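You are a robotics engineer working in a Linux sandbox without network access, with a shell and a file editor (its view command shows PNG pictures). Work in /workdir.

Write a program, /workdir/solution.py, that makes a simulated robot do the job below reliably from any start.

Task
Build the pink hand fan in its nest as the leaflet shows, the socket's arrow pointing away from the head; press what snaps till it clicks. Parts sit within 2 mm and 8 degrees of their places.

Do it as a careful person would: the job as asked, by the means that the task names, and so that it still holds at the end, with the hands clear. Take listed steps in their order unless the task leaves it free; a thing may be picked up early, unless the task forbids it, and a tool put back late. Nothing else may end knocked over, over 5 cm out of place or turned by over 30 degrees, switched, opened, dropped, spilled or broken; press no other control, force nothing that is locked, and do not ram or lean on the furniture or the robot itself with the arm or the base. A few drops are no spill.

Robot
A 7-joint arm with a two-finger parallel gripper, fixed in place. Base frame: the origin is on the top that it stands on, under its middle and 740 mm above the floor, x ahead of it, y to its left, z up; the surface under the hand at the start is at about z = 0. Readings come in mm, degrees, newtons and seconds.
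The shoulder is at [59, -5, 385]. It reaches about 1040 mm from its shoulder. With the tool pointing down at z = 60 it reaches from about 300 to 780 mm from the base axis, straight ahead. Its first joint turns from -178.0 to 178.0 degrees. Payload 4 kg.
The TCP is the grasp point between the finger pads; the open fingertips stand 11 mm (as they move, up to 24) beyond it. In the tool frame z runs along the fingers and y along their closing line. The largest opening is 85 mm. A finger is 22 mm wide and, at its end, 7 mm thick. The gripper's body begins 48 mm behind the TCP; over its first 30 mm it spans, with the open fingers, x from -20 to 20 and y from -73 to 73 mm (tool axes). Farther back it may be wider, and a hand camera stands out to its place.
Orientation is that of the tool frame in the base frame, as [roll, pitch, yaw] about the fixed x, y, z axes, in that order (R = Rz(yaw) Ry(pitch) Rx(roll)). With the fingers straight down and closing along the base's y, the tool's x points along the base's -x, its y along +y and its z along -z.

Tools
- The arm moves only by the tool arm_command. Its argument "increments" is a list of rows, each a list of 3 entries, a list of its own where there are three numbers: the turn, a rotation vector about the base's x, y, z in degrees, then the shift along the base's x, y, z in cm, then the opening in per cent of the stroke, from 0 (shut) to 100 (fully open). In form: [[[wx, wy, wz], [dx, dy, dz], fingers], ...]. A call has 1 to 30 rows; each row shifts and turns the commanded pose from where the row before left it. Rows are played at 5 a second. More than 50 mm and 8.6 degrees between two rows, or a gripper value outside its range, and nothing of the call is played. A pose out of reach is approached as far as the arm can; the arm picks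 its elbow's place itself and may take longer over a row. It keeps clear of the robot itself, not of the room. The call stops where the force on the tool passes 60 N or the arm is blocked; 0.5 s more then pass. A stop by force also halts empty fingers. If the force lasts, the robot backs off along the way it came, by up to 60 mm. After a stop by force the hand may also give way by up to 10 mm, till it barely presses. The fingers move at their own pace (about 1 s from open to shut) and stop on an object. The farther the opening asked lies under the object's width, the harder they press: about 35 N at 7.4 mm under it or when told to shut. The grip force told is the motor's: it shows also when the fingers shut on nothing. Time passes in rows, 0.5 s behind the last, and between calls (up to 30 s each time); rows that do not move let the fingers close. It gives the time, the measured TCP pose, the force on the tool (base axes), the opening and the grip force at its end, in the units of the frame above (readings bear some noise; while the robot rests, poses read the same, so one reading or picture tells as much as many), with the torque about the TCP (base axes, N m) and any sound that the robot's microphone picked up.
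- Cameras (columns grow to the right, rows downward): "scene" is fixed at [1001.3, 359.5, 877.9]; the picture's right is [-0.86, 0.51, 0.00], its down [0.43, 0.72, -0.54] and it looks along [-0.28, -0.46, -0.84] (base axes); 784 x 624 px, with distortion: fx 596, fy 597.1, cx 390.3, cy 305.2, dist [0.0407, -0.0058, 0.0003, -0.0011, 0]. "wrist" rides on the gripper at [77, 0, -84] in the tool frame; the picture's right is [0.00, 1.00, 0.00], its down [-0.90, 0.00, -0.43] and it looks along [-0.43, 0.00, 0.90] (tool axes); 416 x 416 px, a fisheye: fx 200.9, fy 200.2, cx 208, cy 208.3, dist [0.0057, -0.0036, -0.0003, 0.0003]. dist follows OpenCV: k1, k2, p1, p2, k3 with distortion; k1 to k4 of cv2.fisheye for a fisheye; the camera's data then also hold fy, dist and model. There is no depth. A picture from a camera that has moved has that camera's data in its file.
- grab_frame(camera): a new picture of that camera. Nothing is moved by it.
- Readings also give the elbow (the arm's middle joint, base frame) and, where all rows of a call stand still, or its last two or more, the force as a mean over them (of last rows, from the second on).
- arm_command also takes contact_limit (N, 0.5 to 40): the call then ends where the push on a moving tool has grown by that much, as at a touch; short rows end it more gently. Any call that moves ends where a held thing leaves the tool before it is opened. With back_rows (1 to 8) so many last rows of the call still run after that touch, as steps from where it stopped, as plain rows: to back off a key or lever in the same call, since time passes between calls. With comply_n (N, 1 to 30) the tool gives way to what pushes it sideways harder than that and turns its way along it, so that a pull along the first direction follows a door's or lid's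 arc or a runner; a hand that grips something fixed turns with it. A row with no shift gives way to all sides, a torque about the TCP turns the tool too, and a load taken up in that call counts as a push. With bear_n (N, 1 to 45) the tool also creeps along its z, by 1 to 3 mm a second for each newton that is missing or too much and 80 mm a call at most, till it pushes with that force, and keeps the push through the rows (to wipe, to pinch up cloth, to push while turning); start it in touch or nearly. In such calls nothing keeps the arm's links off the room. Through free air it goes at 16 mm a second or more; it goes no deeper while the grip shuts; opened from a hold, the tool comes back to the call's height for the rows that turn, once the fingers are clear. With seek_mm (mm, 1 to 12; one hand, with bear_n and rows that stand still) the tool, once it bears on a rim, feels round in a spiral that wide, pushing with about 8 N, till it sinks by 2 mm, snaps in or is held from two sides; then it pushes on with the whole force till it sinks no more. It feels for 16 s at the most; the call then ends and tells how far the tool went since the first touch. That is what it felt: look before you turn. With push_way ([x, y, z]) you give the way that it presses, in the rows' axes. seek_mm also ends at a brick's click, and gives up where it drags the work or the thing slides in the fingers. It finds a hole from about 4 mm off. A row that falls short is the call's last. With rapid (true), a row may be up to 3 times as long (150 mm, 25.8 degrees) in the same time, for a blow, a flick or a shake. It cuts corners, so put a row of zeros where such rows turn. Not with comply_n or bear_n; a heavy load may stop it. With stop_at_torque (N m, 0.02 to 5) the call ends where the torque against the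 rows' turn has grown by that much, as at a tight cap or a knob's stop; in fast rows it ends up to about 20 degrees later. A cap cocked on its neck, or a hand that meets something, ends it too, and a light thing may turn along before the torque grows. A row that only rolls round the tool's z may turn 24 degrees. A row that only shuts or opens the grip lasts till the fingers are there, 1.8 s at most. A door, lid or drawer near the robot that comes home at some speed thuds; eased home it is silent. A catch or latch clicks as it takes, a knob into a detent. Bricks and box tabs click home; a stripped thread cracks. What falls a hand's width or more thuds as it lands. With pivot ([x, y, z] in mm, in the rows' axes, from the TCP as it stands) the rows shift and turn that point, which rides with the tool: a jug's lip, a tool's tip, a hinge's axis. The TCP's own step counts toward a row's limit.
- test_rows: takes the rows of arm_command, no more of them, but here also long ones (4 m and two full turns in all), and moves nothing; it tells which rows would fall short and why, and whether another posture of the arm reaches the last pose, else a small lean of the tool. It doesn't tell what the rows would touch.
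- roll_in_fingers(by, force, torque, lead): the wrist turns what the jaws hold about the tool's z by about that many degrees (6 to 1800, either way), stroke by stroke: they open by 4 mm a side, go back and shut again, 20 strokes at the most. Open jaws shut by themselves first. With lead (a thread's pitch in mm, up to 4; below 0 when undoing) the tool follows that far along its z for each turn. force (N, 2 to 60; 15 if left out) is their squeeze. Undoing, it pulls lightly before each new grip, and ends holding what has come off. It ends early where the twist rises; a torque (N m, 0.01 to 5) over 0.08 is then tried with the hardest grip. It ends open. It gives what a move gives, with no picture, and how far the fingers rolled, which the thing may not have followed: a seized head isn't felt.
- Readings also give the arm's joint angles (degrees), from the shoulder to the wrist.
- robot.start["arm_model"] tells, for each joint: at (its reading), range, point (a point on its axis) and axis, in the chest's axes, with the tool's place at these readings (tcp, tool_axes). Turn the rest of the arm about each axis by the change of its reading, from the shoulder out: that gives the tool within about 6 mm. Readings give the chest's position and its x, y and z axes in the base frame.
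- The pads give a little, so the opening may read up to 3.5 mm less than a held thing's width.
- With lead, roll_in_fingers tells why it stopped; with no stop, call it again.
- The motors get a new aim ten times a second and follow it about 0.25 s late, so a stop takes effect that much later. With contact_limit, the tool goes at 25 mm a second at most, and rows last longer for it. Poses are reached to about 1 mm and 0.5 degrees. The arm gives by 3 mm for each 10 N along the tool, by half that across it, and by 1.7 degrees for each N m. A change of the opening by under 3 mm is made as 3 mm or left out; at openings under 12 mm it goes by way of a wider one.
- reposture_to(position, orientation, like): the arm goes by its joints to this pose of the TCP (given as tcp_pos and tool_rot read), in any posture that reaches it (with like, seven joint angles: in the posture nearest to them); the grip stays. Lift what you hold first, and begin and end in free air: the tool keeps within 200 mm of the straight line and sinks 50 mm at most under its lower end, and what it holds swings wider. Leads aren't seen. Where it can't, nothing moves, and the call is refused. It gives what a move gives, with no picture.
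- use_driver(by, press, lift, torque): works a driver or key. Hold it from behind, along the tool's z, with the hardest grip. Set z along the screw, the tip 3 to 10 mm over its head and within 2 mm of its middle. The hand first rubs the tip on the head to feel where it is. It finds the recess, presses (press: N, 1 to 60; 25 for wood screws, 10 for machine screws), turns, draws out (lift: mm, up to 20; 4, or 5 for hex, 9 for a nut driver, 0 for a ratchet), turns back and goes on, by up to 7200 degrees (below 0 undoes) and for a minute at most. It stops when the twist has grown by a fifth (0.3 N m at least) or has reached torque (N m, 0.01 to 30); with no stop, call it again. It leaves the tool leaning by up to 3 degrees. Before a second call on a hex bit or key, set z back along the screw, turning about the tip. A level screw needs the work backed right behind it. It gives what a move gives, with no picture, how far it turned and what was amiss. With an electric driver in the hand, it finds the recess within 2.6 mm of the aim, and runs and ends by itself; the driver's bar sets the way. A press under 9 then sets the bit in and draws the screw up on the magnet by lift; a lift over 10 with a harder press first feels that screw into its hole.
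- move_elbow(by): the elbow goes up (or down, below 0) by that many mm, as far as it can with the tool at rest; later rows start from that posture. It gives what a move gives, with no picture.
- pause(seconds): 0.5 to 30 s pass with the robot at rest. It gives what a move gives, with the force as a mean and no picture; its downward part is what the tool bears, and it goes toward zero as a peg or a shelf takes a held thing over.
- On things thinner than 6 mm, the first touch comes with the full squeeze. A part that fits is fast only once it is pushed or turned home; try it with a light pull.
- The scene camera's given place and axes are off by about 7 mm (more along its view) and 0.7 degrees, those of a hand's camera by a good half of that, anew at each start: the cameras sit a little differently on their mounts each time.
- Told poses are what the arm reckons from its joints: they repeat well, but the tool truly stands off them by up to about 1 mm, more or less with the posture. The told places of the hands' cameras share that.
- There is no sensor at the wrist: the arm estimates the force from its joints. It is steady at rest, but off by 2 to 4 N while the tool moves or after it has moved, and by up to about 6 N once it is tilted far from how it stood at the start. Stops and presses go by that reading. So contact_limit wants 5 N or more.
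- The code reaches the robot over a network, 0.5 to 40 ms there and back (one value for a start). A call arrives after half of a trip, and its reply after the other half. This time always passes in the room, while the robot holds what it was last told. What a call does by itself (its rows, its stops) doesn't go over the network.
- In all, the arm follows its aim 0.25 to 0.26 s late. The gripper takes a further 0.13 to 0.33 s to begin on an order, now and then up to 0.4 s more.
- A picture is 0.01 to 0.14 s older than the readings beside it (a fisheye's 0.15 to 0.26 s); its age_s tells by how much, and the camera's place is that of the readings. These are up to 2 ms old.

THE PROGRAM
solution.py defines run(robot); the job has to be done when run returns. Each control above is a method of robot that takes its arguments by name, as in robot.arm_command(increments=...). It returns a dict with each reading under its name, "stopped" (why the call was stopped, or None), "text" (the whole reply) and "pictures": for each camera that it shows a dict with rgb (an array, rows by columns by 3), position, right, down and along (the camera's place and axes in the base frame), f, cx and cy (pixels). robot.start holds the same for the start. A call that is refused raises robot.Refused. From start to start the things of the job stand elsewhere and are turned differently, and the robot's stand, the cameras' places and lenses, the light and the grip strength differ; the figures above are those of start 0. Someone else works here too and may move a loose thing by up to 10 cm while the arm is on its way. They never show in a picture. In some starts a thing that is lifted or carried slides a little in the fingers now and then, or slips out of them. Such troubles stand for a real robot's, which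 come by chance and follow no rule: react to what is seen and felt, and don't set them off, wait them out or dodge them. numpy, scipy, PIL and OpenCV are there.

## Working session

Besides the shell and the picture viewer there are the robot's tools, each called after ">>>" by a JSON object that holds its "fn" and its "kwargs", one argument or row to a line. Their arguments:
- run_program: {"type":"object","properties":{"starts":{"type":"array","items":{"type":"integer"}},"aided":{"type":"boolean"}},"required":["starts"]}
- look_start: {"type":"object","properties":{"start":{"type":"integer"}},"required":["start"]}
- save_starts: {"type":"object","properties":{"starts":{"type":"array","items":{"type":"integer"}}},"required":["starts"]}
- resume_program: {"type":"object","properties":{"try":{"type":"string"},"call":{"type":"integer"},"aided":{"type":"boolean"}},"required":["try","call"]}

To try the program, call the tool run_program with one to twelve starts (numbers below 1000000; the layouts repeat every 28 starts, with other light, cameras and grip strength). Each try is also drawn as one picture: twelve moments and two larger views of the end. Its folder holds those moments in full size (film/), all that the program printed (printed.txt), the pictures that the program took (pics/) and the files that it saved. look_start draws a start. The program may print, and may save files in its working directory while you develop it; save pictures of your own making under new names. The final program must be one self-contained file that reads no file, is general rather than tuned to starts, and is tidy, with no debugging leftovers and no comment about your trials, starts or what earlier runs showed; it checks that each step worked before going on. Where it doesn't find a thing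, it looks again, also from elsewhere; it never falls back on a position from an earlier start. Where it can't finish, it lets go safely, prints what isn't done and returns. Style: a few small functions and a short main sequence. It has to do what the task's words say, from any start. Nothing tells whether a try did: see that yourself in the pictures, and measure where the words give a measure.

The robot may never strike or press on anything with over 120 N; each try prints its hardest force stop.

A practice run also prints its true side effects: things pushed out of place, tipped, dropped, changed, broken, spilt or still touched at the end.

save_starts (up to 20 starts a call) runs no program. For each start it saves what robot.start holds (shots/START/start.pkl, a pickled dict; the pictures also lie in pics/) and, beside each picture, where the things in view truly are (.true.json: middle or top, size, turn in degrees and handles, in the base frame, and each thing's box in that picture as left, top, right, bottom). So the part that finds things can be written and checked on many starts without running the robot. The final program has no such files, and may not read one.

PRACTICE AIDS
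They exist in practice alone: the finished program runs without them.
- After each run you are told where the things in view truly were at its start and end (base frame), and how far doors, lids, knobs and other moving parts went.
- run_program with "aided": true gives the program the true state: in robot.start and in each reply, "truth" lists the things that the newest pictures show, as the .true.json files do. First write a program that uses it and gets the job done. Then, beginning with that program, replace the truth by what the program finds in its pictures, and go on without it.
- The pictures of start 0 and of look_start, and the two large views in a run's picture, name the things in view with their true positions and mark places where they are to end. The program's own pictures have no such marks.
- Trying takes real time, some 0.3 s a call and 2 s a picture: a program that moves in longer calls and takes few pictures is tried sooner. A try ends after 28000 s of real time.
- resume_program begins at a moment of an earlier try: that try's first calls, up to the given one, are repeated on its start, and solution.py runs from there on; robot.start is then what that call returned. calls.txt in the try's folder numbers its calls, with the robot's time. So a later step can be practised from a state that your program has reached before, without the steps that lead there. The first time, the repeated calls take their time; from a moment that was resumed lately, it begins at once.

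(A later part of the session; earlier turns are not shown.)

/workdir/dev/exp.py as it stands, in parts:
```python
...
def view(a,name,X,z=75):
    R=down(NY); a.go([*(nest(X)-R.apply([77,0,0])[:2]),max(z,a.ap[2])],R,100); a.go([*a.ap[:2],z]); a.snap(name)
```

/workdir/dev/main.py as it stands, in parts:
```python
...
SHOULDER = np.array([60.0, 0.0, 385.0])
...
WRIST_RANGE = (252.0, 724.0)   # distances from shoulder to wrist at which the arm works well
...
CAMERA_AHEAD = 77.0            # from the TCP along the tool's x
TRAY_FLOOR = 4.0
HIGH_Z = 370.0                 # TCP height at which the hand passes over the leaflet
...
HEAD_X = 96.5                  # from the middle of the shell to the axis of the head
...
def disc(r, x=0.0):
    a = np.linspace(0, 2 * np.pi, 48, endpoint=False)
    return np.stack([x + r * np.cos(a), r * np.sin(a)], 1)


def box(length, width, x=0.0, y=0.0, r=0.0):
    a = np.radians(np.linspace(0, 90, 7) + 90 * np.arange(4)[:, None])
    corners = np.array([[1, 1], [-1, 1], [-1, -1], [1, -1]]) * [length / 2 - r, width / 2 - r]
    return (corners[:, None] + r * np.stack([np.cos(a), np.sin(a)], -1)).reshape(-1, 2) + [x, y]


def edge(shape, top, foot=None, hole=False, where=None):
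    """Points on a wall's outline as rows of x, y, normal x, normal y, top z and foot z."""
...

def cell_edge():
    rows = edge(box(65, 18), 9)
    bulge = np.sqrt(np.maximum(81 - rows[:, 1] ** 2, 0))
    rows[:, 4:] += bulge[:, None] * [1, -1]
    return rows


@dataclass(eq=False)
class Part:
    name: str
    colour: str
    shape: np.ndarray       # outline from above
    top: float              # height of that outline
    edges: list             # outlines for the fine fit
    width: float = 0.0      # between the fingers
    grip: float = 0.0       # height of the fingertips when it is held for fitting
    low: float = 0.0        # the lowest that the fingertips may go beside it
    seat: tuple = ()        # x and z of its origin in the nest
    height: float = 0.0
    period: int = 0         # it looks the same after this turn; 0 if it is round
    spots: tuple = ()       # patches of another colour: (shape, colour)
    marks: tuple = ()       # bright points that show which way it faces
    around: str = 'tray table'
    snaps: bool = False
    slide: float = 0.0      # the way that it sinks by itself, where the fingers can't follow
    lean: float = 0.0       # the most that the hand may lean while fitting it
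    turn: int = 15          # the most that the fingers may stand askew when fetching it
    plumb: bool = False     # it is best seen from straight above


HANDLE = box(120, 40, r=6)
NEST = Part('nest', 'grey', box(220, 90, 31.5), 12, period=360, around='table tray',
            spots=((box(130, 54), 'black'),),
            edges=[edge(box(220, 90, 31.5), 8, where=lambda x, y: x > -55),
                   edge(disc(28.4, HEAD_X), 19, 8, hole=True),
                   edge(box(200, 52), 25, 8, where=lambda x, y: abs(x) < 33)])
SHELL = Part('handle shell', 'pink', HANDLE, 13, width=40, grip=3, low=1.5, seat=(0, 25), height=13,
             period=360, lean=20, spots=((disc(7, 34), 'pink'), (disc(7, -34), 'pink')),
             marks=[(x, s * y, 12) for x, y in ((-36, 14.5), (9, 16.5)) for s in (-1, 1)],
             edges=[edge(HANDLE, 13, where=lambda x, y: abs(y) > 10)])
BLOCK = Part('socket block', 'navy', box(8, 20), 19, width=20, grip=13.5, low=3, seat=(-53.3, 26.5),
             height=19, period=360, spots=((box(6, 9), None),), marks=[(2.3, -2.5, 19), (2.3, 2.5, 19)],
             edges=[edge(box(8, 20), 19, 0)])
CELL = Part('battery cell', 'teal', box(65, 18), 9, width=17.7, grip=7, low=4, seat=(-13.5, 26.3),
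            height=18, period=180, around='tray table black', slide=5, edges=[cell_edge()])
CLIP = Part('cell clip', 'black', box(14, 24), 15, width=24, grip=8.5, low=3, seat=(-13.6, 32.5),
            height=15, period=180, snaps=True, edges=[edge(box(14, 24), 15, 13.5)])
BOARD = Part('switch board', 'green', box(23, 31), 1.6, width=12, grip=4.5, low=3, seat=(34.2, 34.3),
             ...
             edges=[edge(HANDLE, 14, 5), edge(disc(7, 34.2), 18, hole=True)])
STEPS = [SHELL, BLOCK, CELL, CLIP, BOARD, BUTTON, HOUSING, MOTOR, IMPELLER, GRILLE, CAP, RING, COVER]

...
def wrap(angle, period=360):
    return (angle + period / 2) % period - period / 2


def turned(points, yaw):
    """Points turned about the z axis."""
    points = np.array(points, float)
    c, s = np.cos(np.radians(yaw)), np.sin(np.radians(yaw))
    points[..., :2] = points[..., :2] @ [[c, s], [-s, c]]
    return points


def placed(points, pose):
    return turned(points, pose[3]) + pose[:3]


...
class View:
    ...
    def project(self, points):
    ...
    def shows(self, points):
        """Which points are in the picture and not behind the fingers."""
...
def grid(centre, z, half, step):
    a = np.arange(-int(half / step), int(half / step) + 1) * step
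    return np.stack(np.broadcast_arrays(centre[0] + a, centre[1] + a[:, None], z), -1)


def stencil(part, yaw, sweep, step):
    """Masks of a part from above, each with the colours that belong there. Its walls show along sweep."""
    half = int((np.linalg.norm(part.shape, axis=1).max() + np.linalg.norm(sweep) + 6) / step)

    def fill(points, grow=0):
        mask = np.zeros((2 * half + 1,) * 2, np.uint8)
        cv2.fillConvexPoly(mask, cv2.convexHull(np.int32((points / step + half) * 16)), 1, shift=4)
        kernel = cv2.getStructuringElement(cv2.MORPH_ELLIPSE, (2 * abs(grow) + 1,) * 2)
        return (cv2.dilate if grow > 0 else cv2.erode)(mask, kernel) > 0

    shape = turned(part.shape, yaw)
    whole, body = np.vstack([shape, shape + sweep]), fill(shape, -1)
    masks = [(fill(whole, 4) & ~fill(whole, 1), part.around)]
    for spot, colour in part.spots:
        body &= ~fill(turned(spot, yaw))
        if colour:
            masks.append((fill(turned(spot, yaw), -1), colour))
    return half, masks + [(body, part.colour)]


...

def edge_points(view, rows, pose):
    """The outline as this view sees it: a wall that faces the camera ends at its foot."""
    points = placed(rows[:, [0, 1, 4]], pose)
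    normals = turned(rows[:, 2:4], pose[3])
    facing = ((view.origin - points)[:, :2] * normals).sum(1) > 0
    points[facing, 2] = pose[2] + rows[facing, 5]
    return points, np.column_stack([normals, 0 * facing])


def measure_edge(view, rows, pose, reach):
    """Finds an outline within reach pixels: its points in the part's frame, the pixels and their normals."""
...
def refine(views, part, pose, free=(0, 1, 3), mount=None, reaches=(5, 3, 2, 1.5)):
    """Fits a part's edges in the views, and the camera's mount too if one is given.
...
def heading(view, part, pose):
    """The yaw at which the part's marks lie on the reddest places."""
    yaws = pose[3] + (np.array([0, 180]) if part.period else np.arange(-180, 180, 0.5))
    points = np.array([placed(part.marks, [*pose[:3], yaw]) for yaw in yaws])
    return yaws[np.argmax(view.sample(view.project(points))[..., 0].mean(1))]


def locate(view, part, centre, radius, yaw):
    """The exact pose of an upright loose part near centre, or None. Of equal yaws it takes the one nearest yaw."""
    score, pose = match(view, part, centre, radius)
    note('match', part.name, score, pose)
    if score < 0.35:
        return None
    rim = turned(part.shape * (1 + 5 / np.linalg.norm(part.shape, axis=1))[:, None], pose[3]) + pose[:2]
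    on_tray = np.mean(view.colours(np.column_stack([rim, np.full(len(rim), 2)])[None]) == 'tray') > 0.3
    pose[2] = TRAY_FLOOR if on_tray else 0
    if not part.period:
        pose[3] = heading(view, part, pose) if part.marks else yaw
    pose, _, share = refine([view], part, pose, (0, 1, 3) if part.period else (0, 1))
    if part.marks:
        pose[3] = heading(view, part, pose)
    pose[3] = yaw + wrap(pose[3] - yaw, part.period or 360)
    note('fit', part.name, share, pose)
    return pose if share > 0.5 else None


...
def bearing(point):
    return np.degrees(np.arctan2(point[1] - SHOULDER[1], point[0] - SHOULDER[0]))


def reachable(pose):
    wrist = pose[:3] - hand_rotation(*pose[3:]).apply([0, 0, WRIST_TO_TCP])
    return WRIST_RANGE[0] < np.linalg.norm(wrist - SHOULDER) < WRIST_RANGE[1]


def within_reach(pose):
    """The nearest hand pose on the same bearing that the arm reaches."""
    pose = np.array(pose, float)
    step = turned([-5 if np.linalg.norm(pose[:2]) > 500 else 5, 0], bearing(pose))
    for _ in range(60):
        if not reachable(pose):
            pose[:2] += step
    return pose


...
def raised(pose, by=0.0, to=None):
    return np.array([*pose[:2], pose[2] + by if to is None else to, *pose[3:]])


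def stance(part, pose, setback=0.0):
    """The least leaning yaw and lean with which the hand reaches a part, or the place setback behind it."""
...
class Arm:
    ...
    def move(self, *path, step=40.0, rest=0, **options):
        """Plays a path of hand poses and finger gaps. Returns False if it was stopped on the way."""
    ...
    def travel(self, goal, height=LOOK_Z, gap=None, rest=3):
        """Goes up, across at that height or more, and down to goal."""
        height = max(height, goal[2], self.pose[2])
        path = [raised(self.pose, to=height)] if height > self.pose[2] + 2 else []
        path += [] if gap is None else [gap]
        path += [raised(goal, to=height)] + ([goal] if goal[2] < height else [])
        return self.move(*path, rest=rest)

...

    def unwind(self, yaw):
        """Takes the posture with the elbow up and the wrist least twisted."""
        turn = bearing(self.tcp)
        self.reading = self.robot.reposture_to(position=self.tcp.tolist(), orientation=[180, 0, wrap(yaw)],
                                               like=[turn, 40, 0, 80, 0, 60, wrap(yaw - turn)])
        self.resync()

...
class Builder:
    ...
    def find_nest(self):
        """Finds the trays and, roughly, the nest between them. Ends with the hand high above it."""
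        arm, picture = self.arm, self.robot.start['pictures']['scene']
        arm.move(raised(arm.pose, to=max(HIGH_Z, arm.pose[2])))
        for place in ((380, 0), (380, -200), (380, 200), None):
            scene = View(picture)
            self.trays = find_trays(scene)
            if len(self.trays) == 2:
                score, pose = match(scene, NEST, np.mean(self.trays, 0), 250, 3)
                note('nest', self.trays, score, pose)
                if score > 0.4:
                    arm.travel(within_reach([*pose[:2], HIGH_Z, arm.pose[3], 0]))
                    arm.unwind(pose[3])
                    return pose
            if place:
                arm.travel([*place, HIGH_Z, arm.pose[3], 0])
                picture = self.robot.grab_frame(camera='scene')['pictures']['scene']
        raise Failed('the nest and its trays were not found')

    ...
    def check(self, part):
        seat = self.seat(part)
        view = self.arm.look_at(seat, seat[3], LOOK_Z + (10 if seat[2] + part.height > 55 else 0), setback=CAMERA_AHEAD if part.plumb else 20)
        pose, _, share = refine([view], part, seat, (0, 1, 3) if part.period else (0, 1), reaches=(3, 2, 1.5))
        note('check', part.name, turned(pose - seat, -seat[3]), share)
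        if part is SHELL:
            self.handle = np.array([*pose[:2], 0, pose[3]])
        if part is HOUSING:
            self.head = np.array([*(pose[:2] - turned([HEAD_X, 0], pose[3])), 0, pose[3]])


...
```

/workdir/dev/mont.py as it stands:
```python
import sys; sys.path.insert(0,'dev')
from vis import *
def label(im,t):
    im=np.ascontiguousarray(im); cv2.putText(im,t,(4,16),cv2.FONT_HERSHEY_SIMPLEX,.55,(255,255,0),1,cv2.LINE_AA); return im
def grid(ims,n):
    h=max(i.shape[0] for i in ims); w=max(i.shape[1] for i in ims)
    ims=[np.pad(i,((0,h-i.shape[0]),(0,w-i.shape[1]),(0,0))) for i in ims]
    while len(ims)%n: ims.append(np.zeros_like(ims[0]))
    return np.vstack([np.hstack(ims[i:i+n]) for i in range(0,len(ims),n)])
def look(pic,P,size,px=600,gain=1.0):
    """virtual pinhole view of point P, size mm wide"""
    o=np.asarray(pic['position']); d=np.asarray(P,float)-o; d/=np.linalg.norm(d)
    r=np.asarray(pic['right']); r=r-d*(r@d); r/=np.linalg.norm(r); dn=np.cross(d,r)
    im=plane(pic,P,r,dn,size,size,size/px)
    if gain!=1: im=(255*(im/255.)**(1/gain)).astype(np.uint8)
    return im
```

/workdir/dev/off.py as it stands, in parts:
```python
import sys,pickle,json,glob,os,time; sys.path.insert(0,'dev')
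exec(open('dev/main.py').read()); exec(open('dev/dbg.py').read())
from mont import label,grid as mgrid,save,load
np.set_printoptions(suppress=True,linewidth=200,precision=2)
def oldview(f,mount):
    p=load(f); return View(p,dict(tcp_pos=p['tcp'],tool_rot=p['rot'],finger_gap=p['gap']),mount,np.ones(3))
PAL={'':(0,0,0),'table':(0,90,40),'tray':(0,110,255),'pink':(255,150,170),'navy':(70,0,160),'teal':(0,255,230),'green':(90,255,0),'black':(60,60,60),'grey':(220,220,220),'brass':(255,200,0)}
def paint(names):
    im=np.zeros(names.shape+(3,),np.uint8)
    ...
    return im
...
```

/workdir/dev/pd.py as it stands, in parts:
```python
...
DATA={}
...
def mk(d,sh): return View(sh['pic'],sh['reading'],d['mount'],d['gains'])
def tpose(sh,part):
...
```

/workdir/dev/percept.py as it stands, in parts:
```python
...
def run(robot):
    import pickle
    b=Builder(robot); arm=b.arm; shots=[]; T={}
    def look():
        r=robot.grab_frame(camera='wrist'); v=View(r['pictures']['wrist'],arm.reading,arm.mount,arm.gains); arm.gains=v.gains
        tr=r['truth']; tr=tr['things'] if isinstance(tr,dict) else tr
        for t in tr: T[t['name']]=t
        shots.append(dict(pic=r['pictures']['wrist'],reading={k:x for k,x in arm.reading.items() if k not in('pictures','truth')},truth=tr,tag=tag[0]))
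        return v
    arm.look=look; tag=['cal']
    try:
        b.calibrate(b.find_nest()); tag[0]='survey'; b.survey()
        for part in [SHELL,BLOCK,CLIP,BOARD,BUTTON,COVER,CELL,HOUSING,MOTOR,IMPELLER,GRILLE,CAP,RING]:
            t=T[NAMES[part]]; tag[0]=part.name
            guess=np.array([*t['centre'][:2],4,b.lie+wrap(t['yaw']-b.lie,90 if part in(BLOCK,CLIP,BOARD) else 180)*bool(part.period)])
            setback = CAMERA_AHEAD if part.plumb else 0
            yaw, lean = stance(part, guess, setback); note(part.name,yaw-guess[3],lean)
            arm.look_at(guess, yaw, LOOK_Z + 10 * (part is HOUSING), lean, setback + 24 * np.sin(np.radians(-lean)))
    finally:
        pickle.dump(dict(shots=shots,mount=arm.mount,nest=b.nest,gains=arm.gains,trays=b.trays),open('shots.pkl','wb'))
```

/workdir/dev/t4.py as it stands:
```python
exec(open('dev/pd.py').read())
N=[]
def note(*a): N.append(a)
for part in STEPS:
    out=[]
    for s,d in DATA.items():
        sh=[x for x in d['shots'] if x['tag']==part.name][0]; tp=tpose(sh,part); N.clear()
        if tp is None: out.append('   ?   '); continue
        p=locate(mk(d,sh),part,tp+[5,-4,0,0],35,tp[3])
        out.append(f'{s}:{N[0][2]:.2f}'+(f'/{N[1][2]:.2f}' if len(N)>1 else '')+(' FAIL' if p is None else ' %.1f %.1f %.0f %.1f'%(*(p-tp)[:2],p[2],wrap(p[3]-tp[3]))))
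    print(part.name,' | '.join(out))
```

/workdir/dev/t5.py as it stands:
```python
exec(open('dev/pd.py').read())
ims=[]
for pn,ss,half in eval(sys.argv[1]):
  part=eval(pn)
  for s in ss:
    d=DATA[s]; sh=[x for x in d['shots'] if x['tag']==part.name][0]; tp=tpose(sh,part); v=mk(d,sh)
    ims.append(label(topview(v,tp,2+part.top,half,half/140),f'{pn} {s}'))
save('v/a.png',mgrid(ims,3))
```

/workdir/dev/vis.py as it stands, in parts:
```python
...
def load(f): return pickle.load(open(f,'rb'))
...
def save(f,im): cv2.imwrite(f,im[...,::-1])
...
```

View /workdir/v/a.png

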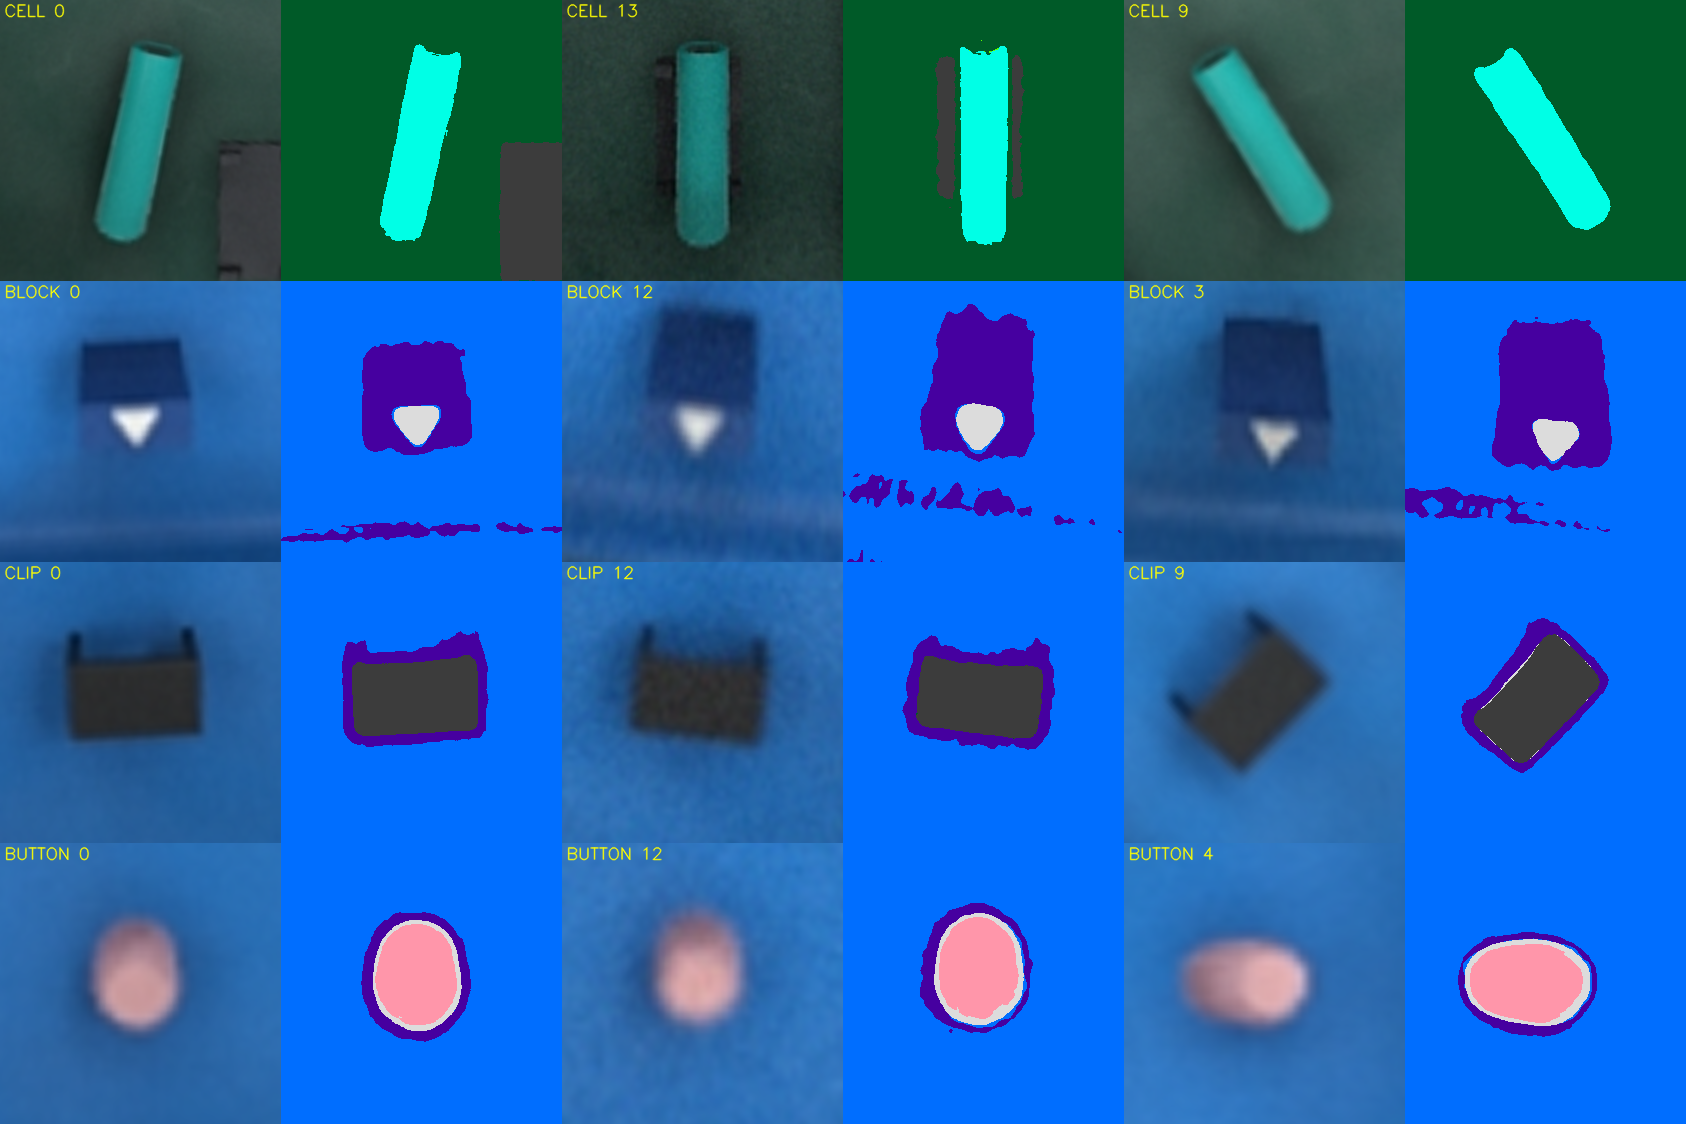

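```bash
cd /workdir; python3 - <<'E'
s=open('dev/main.py').read()
def rep(a,b,n=1):
    global s
    assert s.count(a)>=1,a
    s=s.replace(a,b)
def between(a,b,new):
    global s
    i=s.index(a); j=s.index(b,i); s=s[:i]+new+s[j:]
between("def cell_edge():","@dataclass",'''def cell_edge():
    rows = edge(box(65, 18), 9)
    rows[:, 4:] += np.sqrt(np.maximum(81 - rows[:, 1:2] ** 2, 0))
    return rows


''')
between("@dataclass","STEPS = [",'''@dataclass(eq=False)
class Part:
    name: str
    patches: list           # how it looks from above: (outline, height, colours), the first being its body
    edges: list             # outlines for the fine fit
    width: float = 0.0      # between the fingers
    grip: float = 0.0       # height of the fingertips when it is held for fitting
    low: float = 0.0        # the lowest that the fingertips may go beside it
    seat: tuple = ()        # x and z of its origin in the nest
    height: float = 0.0
    period: int = 0         # it looks the same after this turn; 0 if it is round
    marks: tuple = ()       # bright points that show which way it faces
    around: str = 'tray navy table'
    snaps: bool = False
    slide: float = 0.0      # the way that it sinks by itself, where the fingers can't follow
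    lean: float = 0.0       # the most that the hand may lean while fitting it
    turn: int = 15          # the most that the fingers may stand askew when fetching it
    setback: float = 0.0    # how far behind it the hand stands to look at it


HANDLE = box(120, 40, r=6)
ROUND = dict(turn=90, setback=CAMERA_AHEAD)
NEST = Part('nest', [(box(220, 90, 31.5), 12, 'grey'), (box(130, 54), 12, 'black')],
            [edge(box(220, 90, 31.5), 8, where=lambda x, y: x > -55),
             edge(disc(28.4, HEAD_X), 19, 8, hole=True),
             edge(box(200, 52), 25, 8, where=lambda x, y: abs(x) < 33)], period=360)
SHELL = Part('handle shell', [(HANDLE, 13, 'pink'), (disc(7, 34), 13, 'pink'), (disc(7, -34), 13, 'pink')],
             [edge(HANDLE, 13, where=lambda x, y: abs(y) > 10)],
             width=40, grip=3, low=1.5, seat=(0, 25), height=13, period=360, lean=20,
             marks=[(x, s * y, 12) for x, y in ((-36, 14.5), (9, 16.5)) for s in (-1, 1)])
BLOCK = Part('socket block', [(box(8, 20), 19, 'navy'), (box(6, 9), 19, None)], [edge(box(8, 20), 19, 0)],
             width=20, grip=13.5, low=3, seat=(-53.3, 26.5), height=19, period=360, around='tray table',
             marks=[(2.3, -2.5, 19), (2.3, 2.5, 19)])
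CELL = Part('battery cell', [(box(65, 18), 9, 'teal')], [cell_edge()],
            width=17.7, grip=7, low=4, seat=(-13.5, 26.3), height=18, period=180, slide=5, setback=45,
            around='tray navy table black')
CLIP = Part('cell clip', [(box(14, 24), 15, 'black')], [edge(box(14, 24), 15, 13.5)],
            width=24, grip=8.5, low=3, seat=(-13.6, 32.5), height=15, period=180, snaps=True)
BOARD = Part('switch board', [(box(23, 31), 1.6, 'green table brass'), (box(13, 13), 8, 'grey brass')],
             [edge(box(23, 31), 1.6, 0), edge(box(12, 12), 8)],
             width=12, grip=4.5, low=3, seat=(34.2, 34.3), height=11, period=180)
BUTTON = Part('button cap', [(disc(6), 9.5, 'pink')], [edge(disc(6), 9.5, 0)],
              width=11.7, grip=4, low=2, seat=(34.2, 41.5), height=11, snaps=True)
HOUSING = Part('head housing', [(disc(27.9), 54, 'pink'), (disc(17), 54, None)],
               [edge(disc(27.9), 54), edge(box(40, 16, -30), 37.5, where=lambda x, y: abs(x + 37) < 3)],
               width=55, grip=41, low=39.5, seat=(HEAD_X, 8), height=54, lean=12, **ROUND,
               marks=[(x, y, 37.5) for x in (-44, -41, -38) for y in np.arange(-8, 8.5)])
MOTOR = Part('motor', [(disc(7.7), 22, 'grey'), (disc(3), 22, None)], [edge(disc(7.7), 22)],
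             width=15.8, grip=18, low=8, seat=(HEAD_X, 25.7), height=29, slide=1.7, **ROUND)
IMPELLER = Part('impeller', [(disc(21), 9, 'grey'), (disc(9), 9, 'grey')], [edge(disc(6.1), 17)],
                width=13.5, grip=12.5, low=11.5, seat=(HEAD_X, 40), height=17, snaps=True, **ROUND)
GRILLE = Part('front grille', [(disc(26), 4, 'pink grey'), (disc(22), 4, 'tray navy table grey'), (disc(12.4), 8, 'pink')],
              [edge(disc(25.4), 4, 0), edge(disc(12.4), 8)],
              width=24.2, grip=4.9, low=4.5, seat=(HEAD_X, 58), height=8, **ROUND)
CAP = Part('display cap', [(disc(12), 7, 'black')], [edge(disc(12), 7, 4)],
           width=23.8, grip=4.7, low=2, seat=(HEAD_X, 61), height=8, snaps=True, **ROUND)
RING = Part('front ring', [(disc(29.5), 9, 'grey'), (disc(23), 9, 'tray navy table')],
            [edge(disc(29.8), 8, 0), edge(disc(23), 10, hole=True)],
            width=59.3, grip=3, low=1.5, seat=(HEAD_X, 58.5), height=10, snaps=True, **ROUND)
COVER = Part('handle cover', [(HANDLE, 16, 'pink'), (disc(6.5, 34.2), 17, 'black navy tray table')],
             [edge(HANDLE, 14, 5), edge(disc(7, 34.2), 18, hole=True)],
             width=40, grip=8, low=6.5, seat=(0, 33), height=18, period=360, lean=12, snaps=True)
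''')
between("def stencil(","def edge_points",'''def stencil(part, yaw, slant, half, step):
    """Masks of a part from above, each with the colours that belong there.

    What lies 1 mm under the top of its body is seen shifted by slant.
    """
    top = part.patches[0][1]

    def fill(shape, heights, grow):
        points = np.vstack([turned(shape, yaw) + (top - z) * slant for z in heights])
        mask = np.zeros((2 * half + 1,) * 2, np.uint8)
        cv2.fillConvexPoly(mask, cv2.convexHull(np.int32((points / step + half) * 16)), 1, shift=4)
        kernel = cv2.getStructuringElement(cv2.MORPH_ELLIPSE, (2 * abs(grow) + 1,) * 2)
        return (cv2.dilate if grow > 0 else cv2.erode)(mask, kernel) > 0

    body = part.patches[0][0]
    masks = [(fill(body, (0, top), 4) & ~fill(body, (0, top), 1), part.around)]
    for shape, z, colours in part.patches:
        masks = [(mask & ~fill(shape, [z], 0), names) for mask, names in masks] + [(fill(shape, [z], -1), colours)]
    return [(np.float32(mask / max(mask.sum(), 1)), colours) for mask, colours in masks if colours]


def match(view, part, centre, radius, step=1.0):
    """The likeliest pose of an upright part within radius of centre, and its score from 0 to 1."""
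    body, top, _ = part.patches[0]
    slant = (view.origin[:2] - centre[:2]) / view.origin[2]
    half = int((np.linalg.norm(body, axis=1).max() + top * np.linalg.norm(slant)) / step) + 6
    points = grid(centre, TRAY_FLOOR + top, radius + half * step, step)
    names = view.colours(points)
    maps = {colours: np.float32(np.isin(names, colours.split())) for _, colours in stencil(part, 0, slant, half, step)}
    best = 0.0, None
    for yaw in range(0, max(part.period, 1), 6 if half * step > 45 else 10):
        score = cv2.blur(np.prod([cv2.matchTemplate(maps[colours], mask, cv2.TM_CCORR)
                                  for mask, colours in stencil(part, yaw, slant, half, step)], 0), (3, 3))
        i, j = np.unravel_index(score.argmax(), score.shape)
        if score[i, j] > best[0]:
            best = score[i, j], np.array([*points[i + half, j + half, :2], 0, yaw])
    return best


def floor_height(view, part, pose):
    """The height of what a part lies on: a tray, the cell's dark rest or the table."""
    body, top, _ = part.patches[0]
    rim = edge(body, top)
    names = view.colours(placed(np.column_stack([rim[:, :2] + 5 * rim[:, 2:4], rim[:, 4]]), pose)[None])
    return TRAY_FLOOR if np.isin(names, ['tray', 'navy']).mean() > 0.4 else 3.0 if (names == 'black').mean() > 0.2 else 0.0


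''')
between("    rim = turned(part.shape","    if not part.period:\n        pose[3] = heading","    pose[2] = floor_height(view, part, pose)\n")
rep("            setback = CAMERA_AHEAD if part.plumb else 0\n","")
rep("stance(part, guess, setback)","stance(part, guess, part.setback)")
rep("lean, setback + 24","lean, part.setback + 24")
rep("setback=CAMERA_AHEAD if part.plumb else 20","setback=max(part.setback, 20)")
rep('''        path += [raised(goal, to=height)] + ([goal] if goal[2] < height else [])''','''        path += [within_reach(raised(goal, to=height))] + ([goal] if goal[2] < height else [])''')
rep('''                    arm.travel(within_reach([*pose[:2], HIGH_Z, arm.pose[3], 0]))
''','''                    arm.swing_to(pose)
''')
rep("arm.travel([*place, HIGH_Z, arm.pose[3], 0])","arm.swing_to(place)")
rep('''    def unwind(self, yaw):''','''    def swing_to(self, point):
        """Goes high above a point, with little twisting of the wrist."""
        twist = np.clip(self.pose[3] - bearing(self.pose), -165, 165)
        self.move(within_reach([*point[:2], HIGH_Z, bearing(point) + twist, 0], margin=30))

    def unwind(self, yaw):''')
rep("def reachable(pose):","def reachable(pose, margin=0):")
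rep("return WRIST_RANGE[0] < np.linalg.norm(wrist - SHOULDER) < WRIST_RANGE[1]","return WRIST_RANGE[0] + margin < np.linalg.norm(wrist - SHOULDER) < WRIST_RANGE[1] - margin")
rep("def within_reach(pose):","def within_reach(pose, margin=0):")
rep("if not reachable(pose):","if not reachable(pose, margin):")
open('dev/main.py','w').write(s)
E
sed -i 's/part.top/part.patches[0][1]/' dev/t5.py; sed -i 's/setback = CAMERA_AHEAD if part.plumb else 0/setback=part.setback/' dev/percept.py
python3 dev/t4.py | cut -c1-330; cat > dev/t6.py <<'E'
exec(open('dev/pd.py').read())
def note(*a): pass
# per-edge residual in mm (positive: found further out along the normal)
for part in STEPS:
    R=[[] for _ in part.edges]
    for s,d in DATA.items():
        sh=[x for x in d['shots'] if x['tag']==part.name][0]; tp=tpose(sh,part); v=mk(d,sh)
        p=refine([v],part,tp if part is not CELL else tp*[1,1,0,1],(0,1,3) if part.period else (0,1))[0]
        for k,rows in enumerate(part.edges):
            own,px,ac=measure_edge(v,rows,p,2.5); P=placed(own,p)
            r=((px-v.project(P))*ac).sum(1)
            i=np.argmin(np.linalg.norm(own[:,None,:2]-rows[None,:,:2],axis=-1),1); n=np.c_[turned(rows[i,2:4],p[3]),0*r]
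            g=((v.project(P+n)-v.project(P))*ac).sum(1)
            q=np.round(np.arctan2(rows[i,3],rows[i,2])/(np.pi/2))%4
            R[k].append([np.median((r/g)[q==j]) if (q==j).any() else np.nan for j in range(4)])
    print(part.name,[(np.nanmedian(r,0).round(2).tolist(),np.nanstd(r,0).max().round(2).item()) for r in R])
E
python3 -W ignore dev/t6.py
```

```text
handle shell 0:0.92/1.00 -0.9 0.1 4 -0.6 | 3:0.91/1.00 1.5 -1.0 4 -0.1 | 4:0.95/1.00 -0.5 -0.2 4 0.3 | 12:0.97/1.00 -0.2 0.9 4 0.5 | 13:0.90/1.00 0.8 1.1 4 0.2 | 20:0.87/1.00 -0.2 -0.6 4 0.1 | 24:0.96/1.00 -0.4 0.2 4 0.4 | 9:0.89/1.00 -0.8 0.4 4 0.3
socket block 0:0.89/0.79 -0.9 -0.4 4 0.5 | 3:0.98/0.91 1.6 -1.7 4 0.5 | 4:0.88/0.94 -0.2 -0.8 4 -0.3 | 12:0.93/0.62 -1.1 -0.6 4 0.3 | 13:0.94/0.85 0.4 1.2 4 0.1 | 20:0.92/0.76 -1.1 -0.6 4 -0.1 | 24:0.96/0.79 -0.7 0.6 4 0.4 | 9:0.88/0.88 -0.9 0.2 4 0.3
battery cell 0:0.92/0.95 -0.7 0.4 0 -0.2 | 3:0.89/0.94 1.4 -0.9 0 -0.2 | 4:0.91/0.99 -1.5 -0.1 0 0.2 | 12:0.92/0.92 -0.2 1.4 0 0.1 | 13:0.92/0.95 0.1 1.1 3 -0.2 | 20:0.90/0.95 0.1 -0.7 0 -0.8 | 24:0.95/0.92 0.1 1.4 0 0.3 | 9:0.93/0.97 -1.2 1.0 0 0.2
cell clip 0:0.87/0.94 -1.3 1.7 4 -0.2 | 3:0.90/0.88 1.0 -0.3 4 0.1 | 4:0.86/0.94 -1.2 -1.1 4 0.0 | 12:0.85/0.92 -0.6 1.4 4 1.1 | 13:0.89/0.94 0.8 1.3 4 0.1 | 20:0.87/0.94 -0.5 -0.6 4 0.0 | 24:0.85/0.85 -0.6 2.2 4 0.1 | 9:0.81/0.92 -1.4 0.9 4 0.5
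switch board 0:0.70/0.96 -1.2 1.2 4 -1.2 | 3:0.67/1.00 1.1 0.5 4 0.1 | 4:0.69/1.00 -1.2 -0.7 4 0.7 | 12:0.72/0.85 -0.3 1.5 4 0.4 | 13:0.70/1.00 0.2 1.0 4 -0.2 | 20:0.71/0.98 -0.8 -0.8 4 -0.6 | 24:0.69/0.99 -0.8 1.7 4 0.2 | 9:0.67/0.97 -1.0 1.2 4 0.4
button cap 0:0.93/1.00 -0.5 0.6 4 0.0 | 3:0.86/0.97 0.9 -0.3 4 0.0 | 4:0.92/0.94 -1.5 0.2 4 0.0 | 12:0.92/0.94 -0.5 1.7 4 0.0 | 13:0.89/0.97 0.7 1.4 4 0.0 | 20:0.89/0.91 -0.3 -0.5 4 0.0 | 24:0.88/0.91 -0.4 1.8 4 0.0 | 9:0.89/0.94 -0.8 0.3 4 0.0
head housing 0:0.88/0.97 -0.2 -0.3 4 0.5 | 3:0.83/0.99 1.8 -1.0 4 1.0 | 4:0.89/0.96 -0.3 0.2 4 0.5 | 12:0.89/0.97 -1.0 -0.5 4 2.0 | 13:0.87/0.97 -0.2 -0.7 4 0.0 | 20:0.86/0.96 -0.8 -1.8 4 0.5 | 24:0.87/0.93 -0.2 -0.4 4 0.5 | 9:0.86/0.98 0.6 -1.0 4 0.0
motor 0:0.91/1.00 -0.8 -0.5 4 0.0 | 3:0.92/1.00 1.5 -0.7 4 0.0 | 4:0.90/1.00 -0.5 -0.2 4 0.0 | 12:0.93/1.00 -0.7 0.1 4 0.0 | 13:0.92/1.00 0.4 0.0 4 0.0 | 20:0.93/1.00 -0.4 -1.6 4 0.0 | 24:0.95/1.00 0.2 0.3 4 0.0 | 9:0.91/1.00 -0.5 -0.4 4 0.0
impeller 0:0.70/1.00 -0.5 0.4 4 0.0 | 3:0.70/1.00 1.9 -1.3 4 0.0 | 4:0.66/1.00 -0.4 0.4 4 0.0 | 12:0.78/1.00 -1.0 0.4 4 0.0 | 13:0.67/1.00 0.5 0.2 4 0.0 | 20:0.74/1.00 -0.2 -1.5 4 0.0 | 24:0.68/0.97 0.1 -0.3 4 0.0 | 9:0.78/1.00 0.7 -0.1 4 0.0
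front grille 0:0.77/1.00 -0.2 0.3 4 0.0 | 3:0.84/1.00 1.5 -0.7 4 0.0 | 4:0.77/1.00 -0.4 -0.1 4 0.0 | 12:0.73/1.00 -1.1 0.8 4 0.0 | 13:0.77/1.00 0.5 -0.0 4 0.0 | 20:0.83/1.00 -0.3 -1.2 4 0.0 | 24:0.86/1.00 -0.5 0.1 4 0.0 | 9:0.85/1.00 -0.3 -0.3 4 0.0
display cap 0:0.76/1.00 -0.4 -0.5 4 0.0 | 3:0.78/1.00 1.8 -0.3 4 0.0 | 4:0.76/1.00 -0.2 -0.5 4 0.0 | 12:0.65/0.88 -0.4 0.5 4 0.0 | 13:0.82/1.00 0.9 0.3 4 0.0 | 20:0.77/0.98 -0.6 -0.9 4 0.0 | 24:0.69/0.96 -0.3 0.0 4 0.0 | 9:0.62/0.94 -0.5 0.1 4 0.0
front ring 0:0.83/0.30 FAIL | 3:0.83/0.30 FAIL | 4:0.84/0.40 FAIL | 12:0.85/0.61 -0.7 -0.1 4 0.0 | 13:0.83/0.31 FAIL | 20:0.84/0.56 1.3 -1.3 4 0.0 | 24:0.84/0.65 0.6 0.0 4 0.0 | 9:0.83/0.60 0.3 0.2 4 0.0
handle cover 0:0.71/0.85 -0.9 -0.6 4 -0.5 | 3:0.61/0.54 -1.1 -30.8 4 179.8 | 4:0.70/0.81 0.4 0.1 4 0.1 | 12:0.65/0.52 -3.5 -28.0 4 -179.5 | 13:0.74/0.84 1.1 0.6 4 0.1 | 20:0.61/0.52 -1.5 -28.8 4 -179.7 | 24:0.67/0.85 -0.7 0.4 4 0.3 | 9:0.65/0.85 -0.6 0.1 4 0.3
handle shell [([-0.06, -0.04, -0.55, -0.05], 0.19)]
socket block [([-0.19, 0.12, -0.27, 0.05], 0.71)]
battery cell [([-0.05, 0.17, -0.53, 0.15], 0.39)]
cell clip [([-0.02, -0.09, -0.03, -0.13], 0.26)]
switch board [([-0.07, -0.01, 0.05, -0.02], 0.22), ([0.16, 0.03, -0.13, -0.02], 0.28)]
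button cap [([-0.51, -0.7, -0.48, -0.58], 0.36)]
head housing [([-0.03, -0.0, -0.02, 0.0], 0.05), ([nan, -0.42, nan, -0.35], nan)]
motor [([-0.25, -0.25, -0.24, -0.25], 0.07)]
impeller [([-0.07, -0.09, -0.08, -0.07], 0.08)]
front grille [([0.06, 0.09, 0.05, 0.09], 0.05), ([-0.02, 0.04, 0.04, 0.03], 0.07)]
display cap [([-0.1, 0.0, -0.05, -0.05], 0.1)]
front ring [([-1.52, -1.34, -1.52, -1.45], 0.37), ([0.26, -0.77, -0.53, 0.01], 0.55)]
handle cover [([-0.72, -0.52, -1.02, -0.5], 0.32), ([1.49, 0.69, -0.43, 0.41], 0.24)]
```

```bash
cd /workdir; cat > dev/t7.py <<'E'
exec(open('dev/off.py').read())
from mont import look
ims=[]
ims.append(look(load('runs/009_start0/G3.pkl'),[640,239,8],90,560))
ims.append(look(load('runs/009_start0/G2.pkl'),[640,239,8],90,560))
ims.append(look(load('runs/015_start0/v_cover.pkl'),[664.6,-16.5,60],110,560))
ims.append(look(load('runs/009_start0/H9.pkl'),[623.4,-416.2,9],30,560))
ims.append(look(load('runs/009_start0/H7.pkl'),[620.5,-345.8,11],45,560))
ims.append(look(load('runs/009_start0/H19.pkl'),[555.4,-348.9,11],150,560))
save('v/a.png',mgrid(ims,3))
E
python3 dev/t7.py
```

```text
(no output)
```

View /workdir/v/a.png

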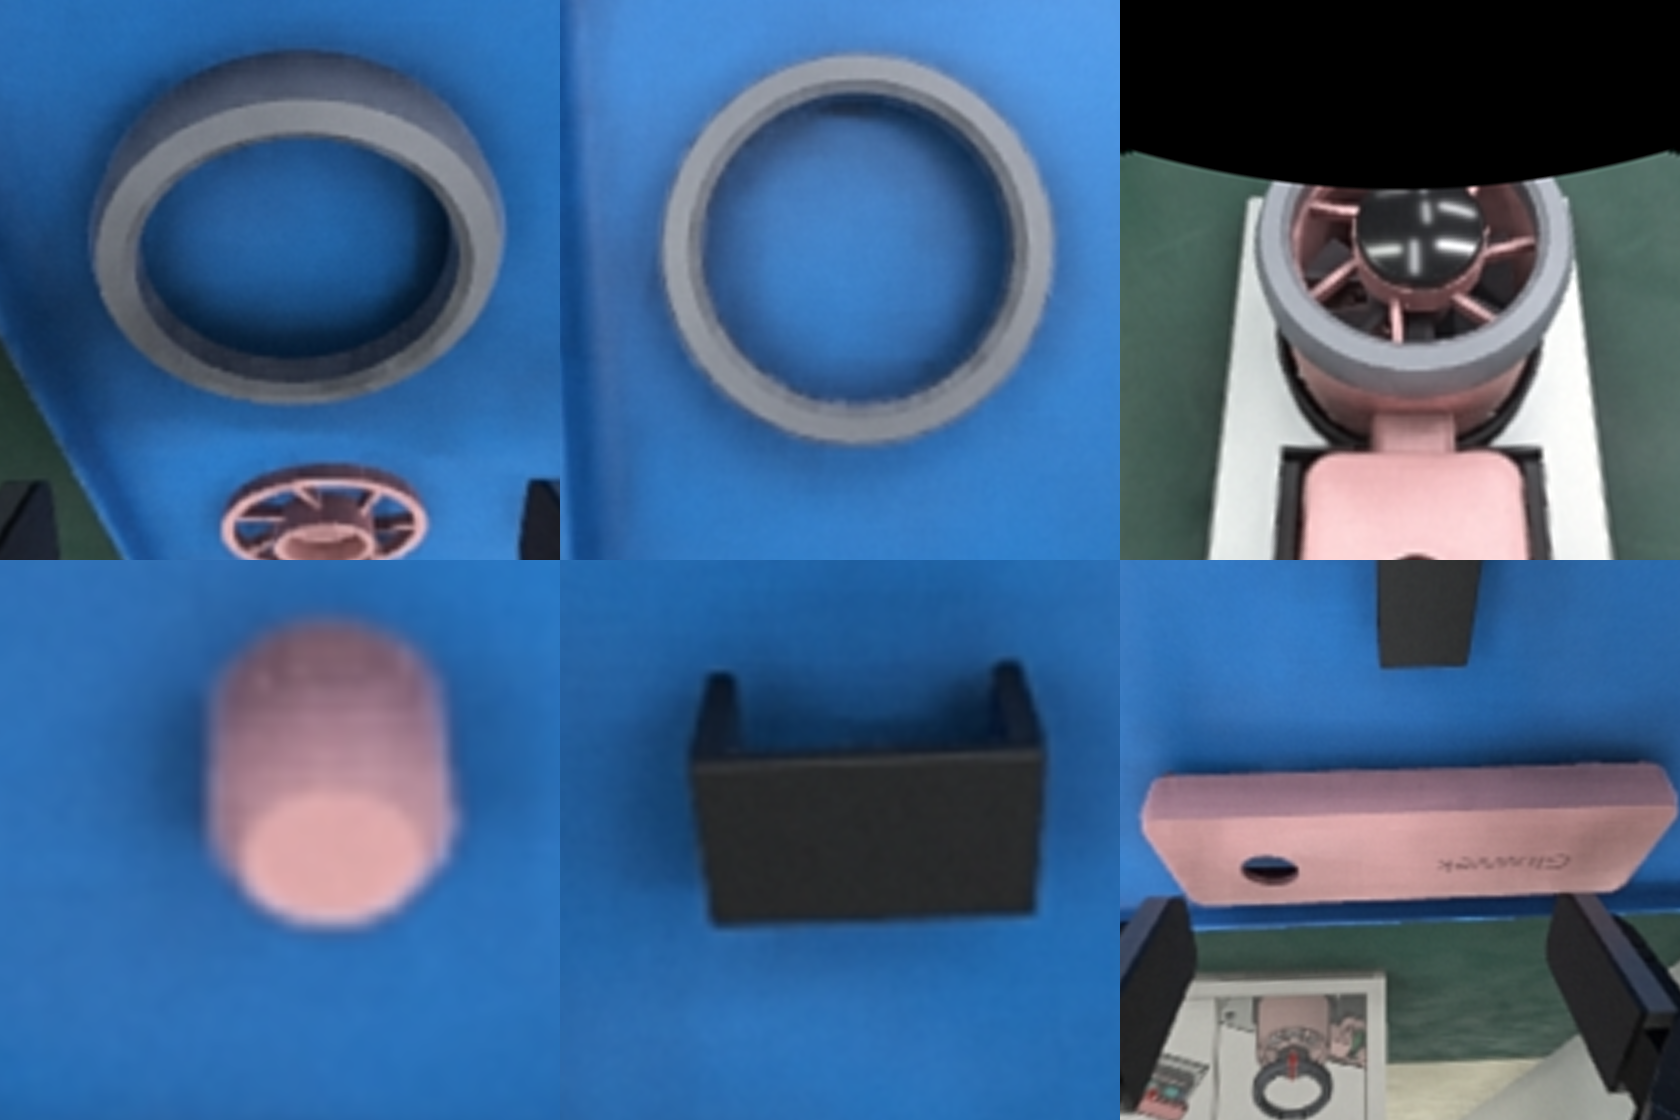

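```bash
cd /workdir; cat > dev/ed.py <<'E'
s=open('dev/main.py').read()
def rep(a,b):
    global s
    assert s.count(a)>=1,a
    s=s.replace(a,b)
def between(a,b,new):
    global s
    i=s.index(a); j=s.index(b,i); s=s[:i]+new+s[j:]
import atexit
def done(): open('dev/main.py','w').write(s)
E
python3 - <<'E'
exec(open('dev/ed.py').read())
rep("[edge(disc(29.8), 8, 0), edge(disc(23), 10, hole=True)]","[edge(disc(28.1), 10)]")
rep("[edge(disc(6), 9.5, 0)]","[edge(disc(5.5), 10.5, 0)]")
rep("edge(disc(7.7), 22)]","edge(disc(7.5), 22)]")
rep("box(40, 16, -30)","box(40, 15.2, -30)")
between("COVER = Part","STEPS =","""COVER = Part('handle cover', [(HANDLE, 16, 'pink')], [edge(box(118, 38.3, r=6), 18, 5), edge(disc(6.5, 34.2), 18, hole=True)],
             width=40, grip=8, low=6.5, seat=(0, 33), height=18, period=360, lean=12, snaps=True,
             marks=[(-34.2, 0, 18)])
""")
rep('''    if not part.period:
        pose[3] = heading(view, part, pose) if part.marks else yaw
''','''    if part.marks or not part.period:
        pose[3] = heading(view, part, pose) if part.marks else yaw
''')
done()
E
cat > dev/t8.py <<'E'
exec(open('dev/pd.py').read())
N=[]
def note(*a): N.append(a)
E={}
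for part in STEPS:
    e=[];sc=[]
    for s,d in DATA.items():
        sh=[x for x in d['shots'] if x['tag']==part.name][0]; tp=tpose(sh,part); N.clear()
        p=locate(mk(d,sh),part,tp+[5,-4,0,0],35,tp[3])
        if p is None: print('FAIL',part.name,s,N); continue
        e.append([*turned((p-tp)[:2],-tp[3]),wrap(p[3]-tp[3])]); sc.append([N[0][2],N[1][2]])
    E[part]=e=np.array(e)
    print(f'{part.name:14s}',e.mean(0),e.std(0),np.min(sc,0), 'rel shell',(e-E[SHELL]).std(0))
E
python3 dev/t8.py; python3 -W ignore dev/t6.py | tail -3
```

```text
handle shell   [ 0.26 -0.03  0.15] [0.66 0.74 0.33] [0.87 1.  ] rel shell [0. 0. 0.]
socket block   [-0.06  0.31  0.23] [0.87 0.89 0.26] [0.88 0.62] rel shell [0.58 0.35 0.47]
battery cell   [ 0.63  0.16 -0.09] [1.01 0.55 0.34] [0.89 0.92] rel shell [0.5  0.41 0.35]
cell clip      [1.07 0.3  0.22] [0.9  0.77 0.38] [0.81 0.85] rel shell [0.61 0.24 0.3 ]
switch board   [ 0.98  0.3  -0.01] [0.79 0.68 0.58] [0.67 0.85] rel shell [0.6  0.32 0.37]
button cap     [ 1.15 -0.    0.  ] [0.8  0.58 0.  ] [0.86 0.83] rel shell [0.5  0.4  0.33]
head housing   [-0.8  -0.03  0.56] [0.7  0.59 0.68] [0.83 0.95] rel shell [0.58 0.55 0.69]
motor          [-0.27  0.02  0.  ] [0.75 0.62 0.  ] [0.9 1. ] rel shell [0.39 0.43 0.33]
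impeller       [-0.33 -0.23  0.  ] [0.87 0.61 0.  ] [0.66 0.97] rel shell [0.45 0.57 0.33]
front grille   [-0.09  0.02  0.  ] [0.73 0.61 0.  ] [0.73 1.  ] rel shell [0.38 0.48 0.33]
display cap    [-0.09 -0.05  0.  ] [0.64 0.66 0.  ] [0.62 0.88] rel shell [0.16 0.18 0.33]
front ring     [-0.17 -0.24  0.  ] [0.72 0.51 0.  ] [0.83 0.98] rel shell [0.28 0.77 0.33]
handle cover   [0.87 0.03 0.12] [0.67 0.73 0.29] [0.84 0.78] rel shell [0.45 0.27 0.08]
display cap [([-0.1, 0.0, -0.05, -0.05], 0.1)]
front ring [([-0.18, -0.1, -0.19, -0.09], 0.09)]
handle cover [([-0.88, -0.19, -2.4, -0.16], 0.36), ([-0.11, 0.11, -0.01, -0.07], 0.18)]
```

```bash
cd /workdir; cat > dev/t9.py <<'E'
exec(open('dev/pd.py').read())
def note(*a): pass
for part in [BOARD,CLIP,BUTTON,GRILLE,CAP,MOTOR,IMPELLER,BLOCK,SHELL,COVER,HOUSING]:
  out=[]
  for s,d in DATA.items():
    A=[];b=[]
    for sh in d['shots']:
        tp=tpose(sh,part)
        if tp is None: continue
        v=mk(d,sh); sl=(v.origin[:2]-tp[:2])/(v.origin[2]-4-part.patches[0][1])
        if np.linalg.norm(sl)>.9 or v.origin[2]>240 or not v.shows(placed(np.vstack(part.edges)[:,[0,1,4]],tp)).all(): continue
        p,_,share=refine([v],part,tp,(0,1,3) if part.period else (0,1),reaches=(3,2,1.5))
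        if share<.75: continue
        A+=[[1,0,sl[0]],[0,1,sl[1]]]; b+=list((p-tp)[:2])
    if len(b)<6: out.append('   -   '); continue
    x,res=np.linalg.lstsq(A,b)[:2]; out.append('%5.1f(%d,%.1f)'%(x[2],len(b)//2,np.sqrt(res[0]/len(b)) if len(res) else 0))
  print(f'{part.name:14s}',*out)
E
python3 dev/t9.py
```

```text
switch board     2.1(7,0.4)   2.3(7,0.3)   2.1(7,0.3)   1.9(7,0.3)   1.5(7,0.3)   1.6(8,0.2)   1.8(8,0.3)   2.3(8,0.2)
cell clip        2.6(4,0.3)   2.8(3,0.0)   2.3(4,0.3)   2.0(3,0.1)   2.2(4,0.1)   2.6(5,0.3)   3.3(4,0.2)   2.4(3,0.1)
button cap       1.3(3,0.2)    -       -       -      1.0(3,0.1)   0.9(3,0.4)   3.3(3,0.4)   1.7(3,0.1)
front grille     1.0(5,0.2)   1.3(7,0.3)   1.0(6,0.2)   0.7(5,0.1)   1.2(6,0.2)   1.1(6,0.2)   1.5(5,0.2)   0.6(6,0.2)
display cap      0.9(7,0.3)   0.9(7,0.2)   0.5(7,0.2)   0.9(7,0.2)   0.5(6,0.3)   0.9(7,0.1)   0.9(6,0.2)   1.7(7,0.2)
motor            0.1(3,0.1)   1.7(4,0.2)   0.8(4,0.1)   0.8(3,0.1)   0.3(3,0.3)   2.1(4,0.2)   0.4(4,0.1)   1.9(4,0.2)
impeller         1.0(5,0.2)   1.7(6,0.2)   1.1(6,0.2)   1.6(6,0.3)   0.7(4,0.3)   1.8(7,0.2)   1.1(6,0.2)   2.2(7,0.2)
socket block    -0.2(3,0.5)    -       -       -     -0.9(3,0.1)   0.6(3,0.4)   1.3(3,0.1)   0.1(3,0.1)
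handle shell      -      0.5(3,0.0)   0.4(4,0.2)   0.3(3,0.2)   0.0(3,0.1)   0.8(4,0.3)   0.2(4,0.2)   0.4(4,0.3)
handle cover     3.1(3,0.4)    -       -       -      2.1(3,0.4)   2.8(3,0.3)    -       -   
head housing     0.9(3,0.2)   0.9(3,0.1)   0.8(5,0.1)   0.8(3,0.2)   0.7(4,0.3)   1.5(3,0.1)   0.7(4,0.1)   1.9(3,0.1)
```

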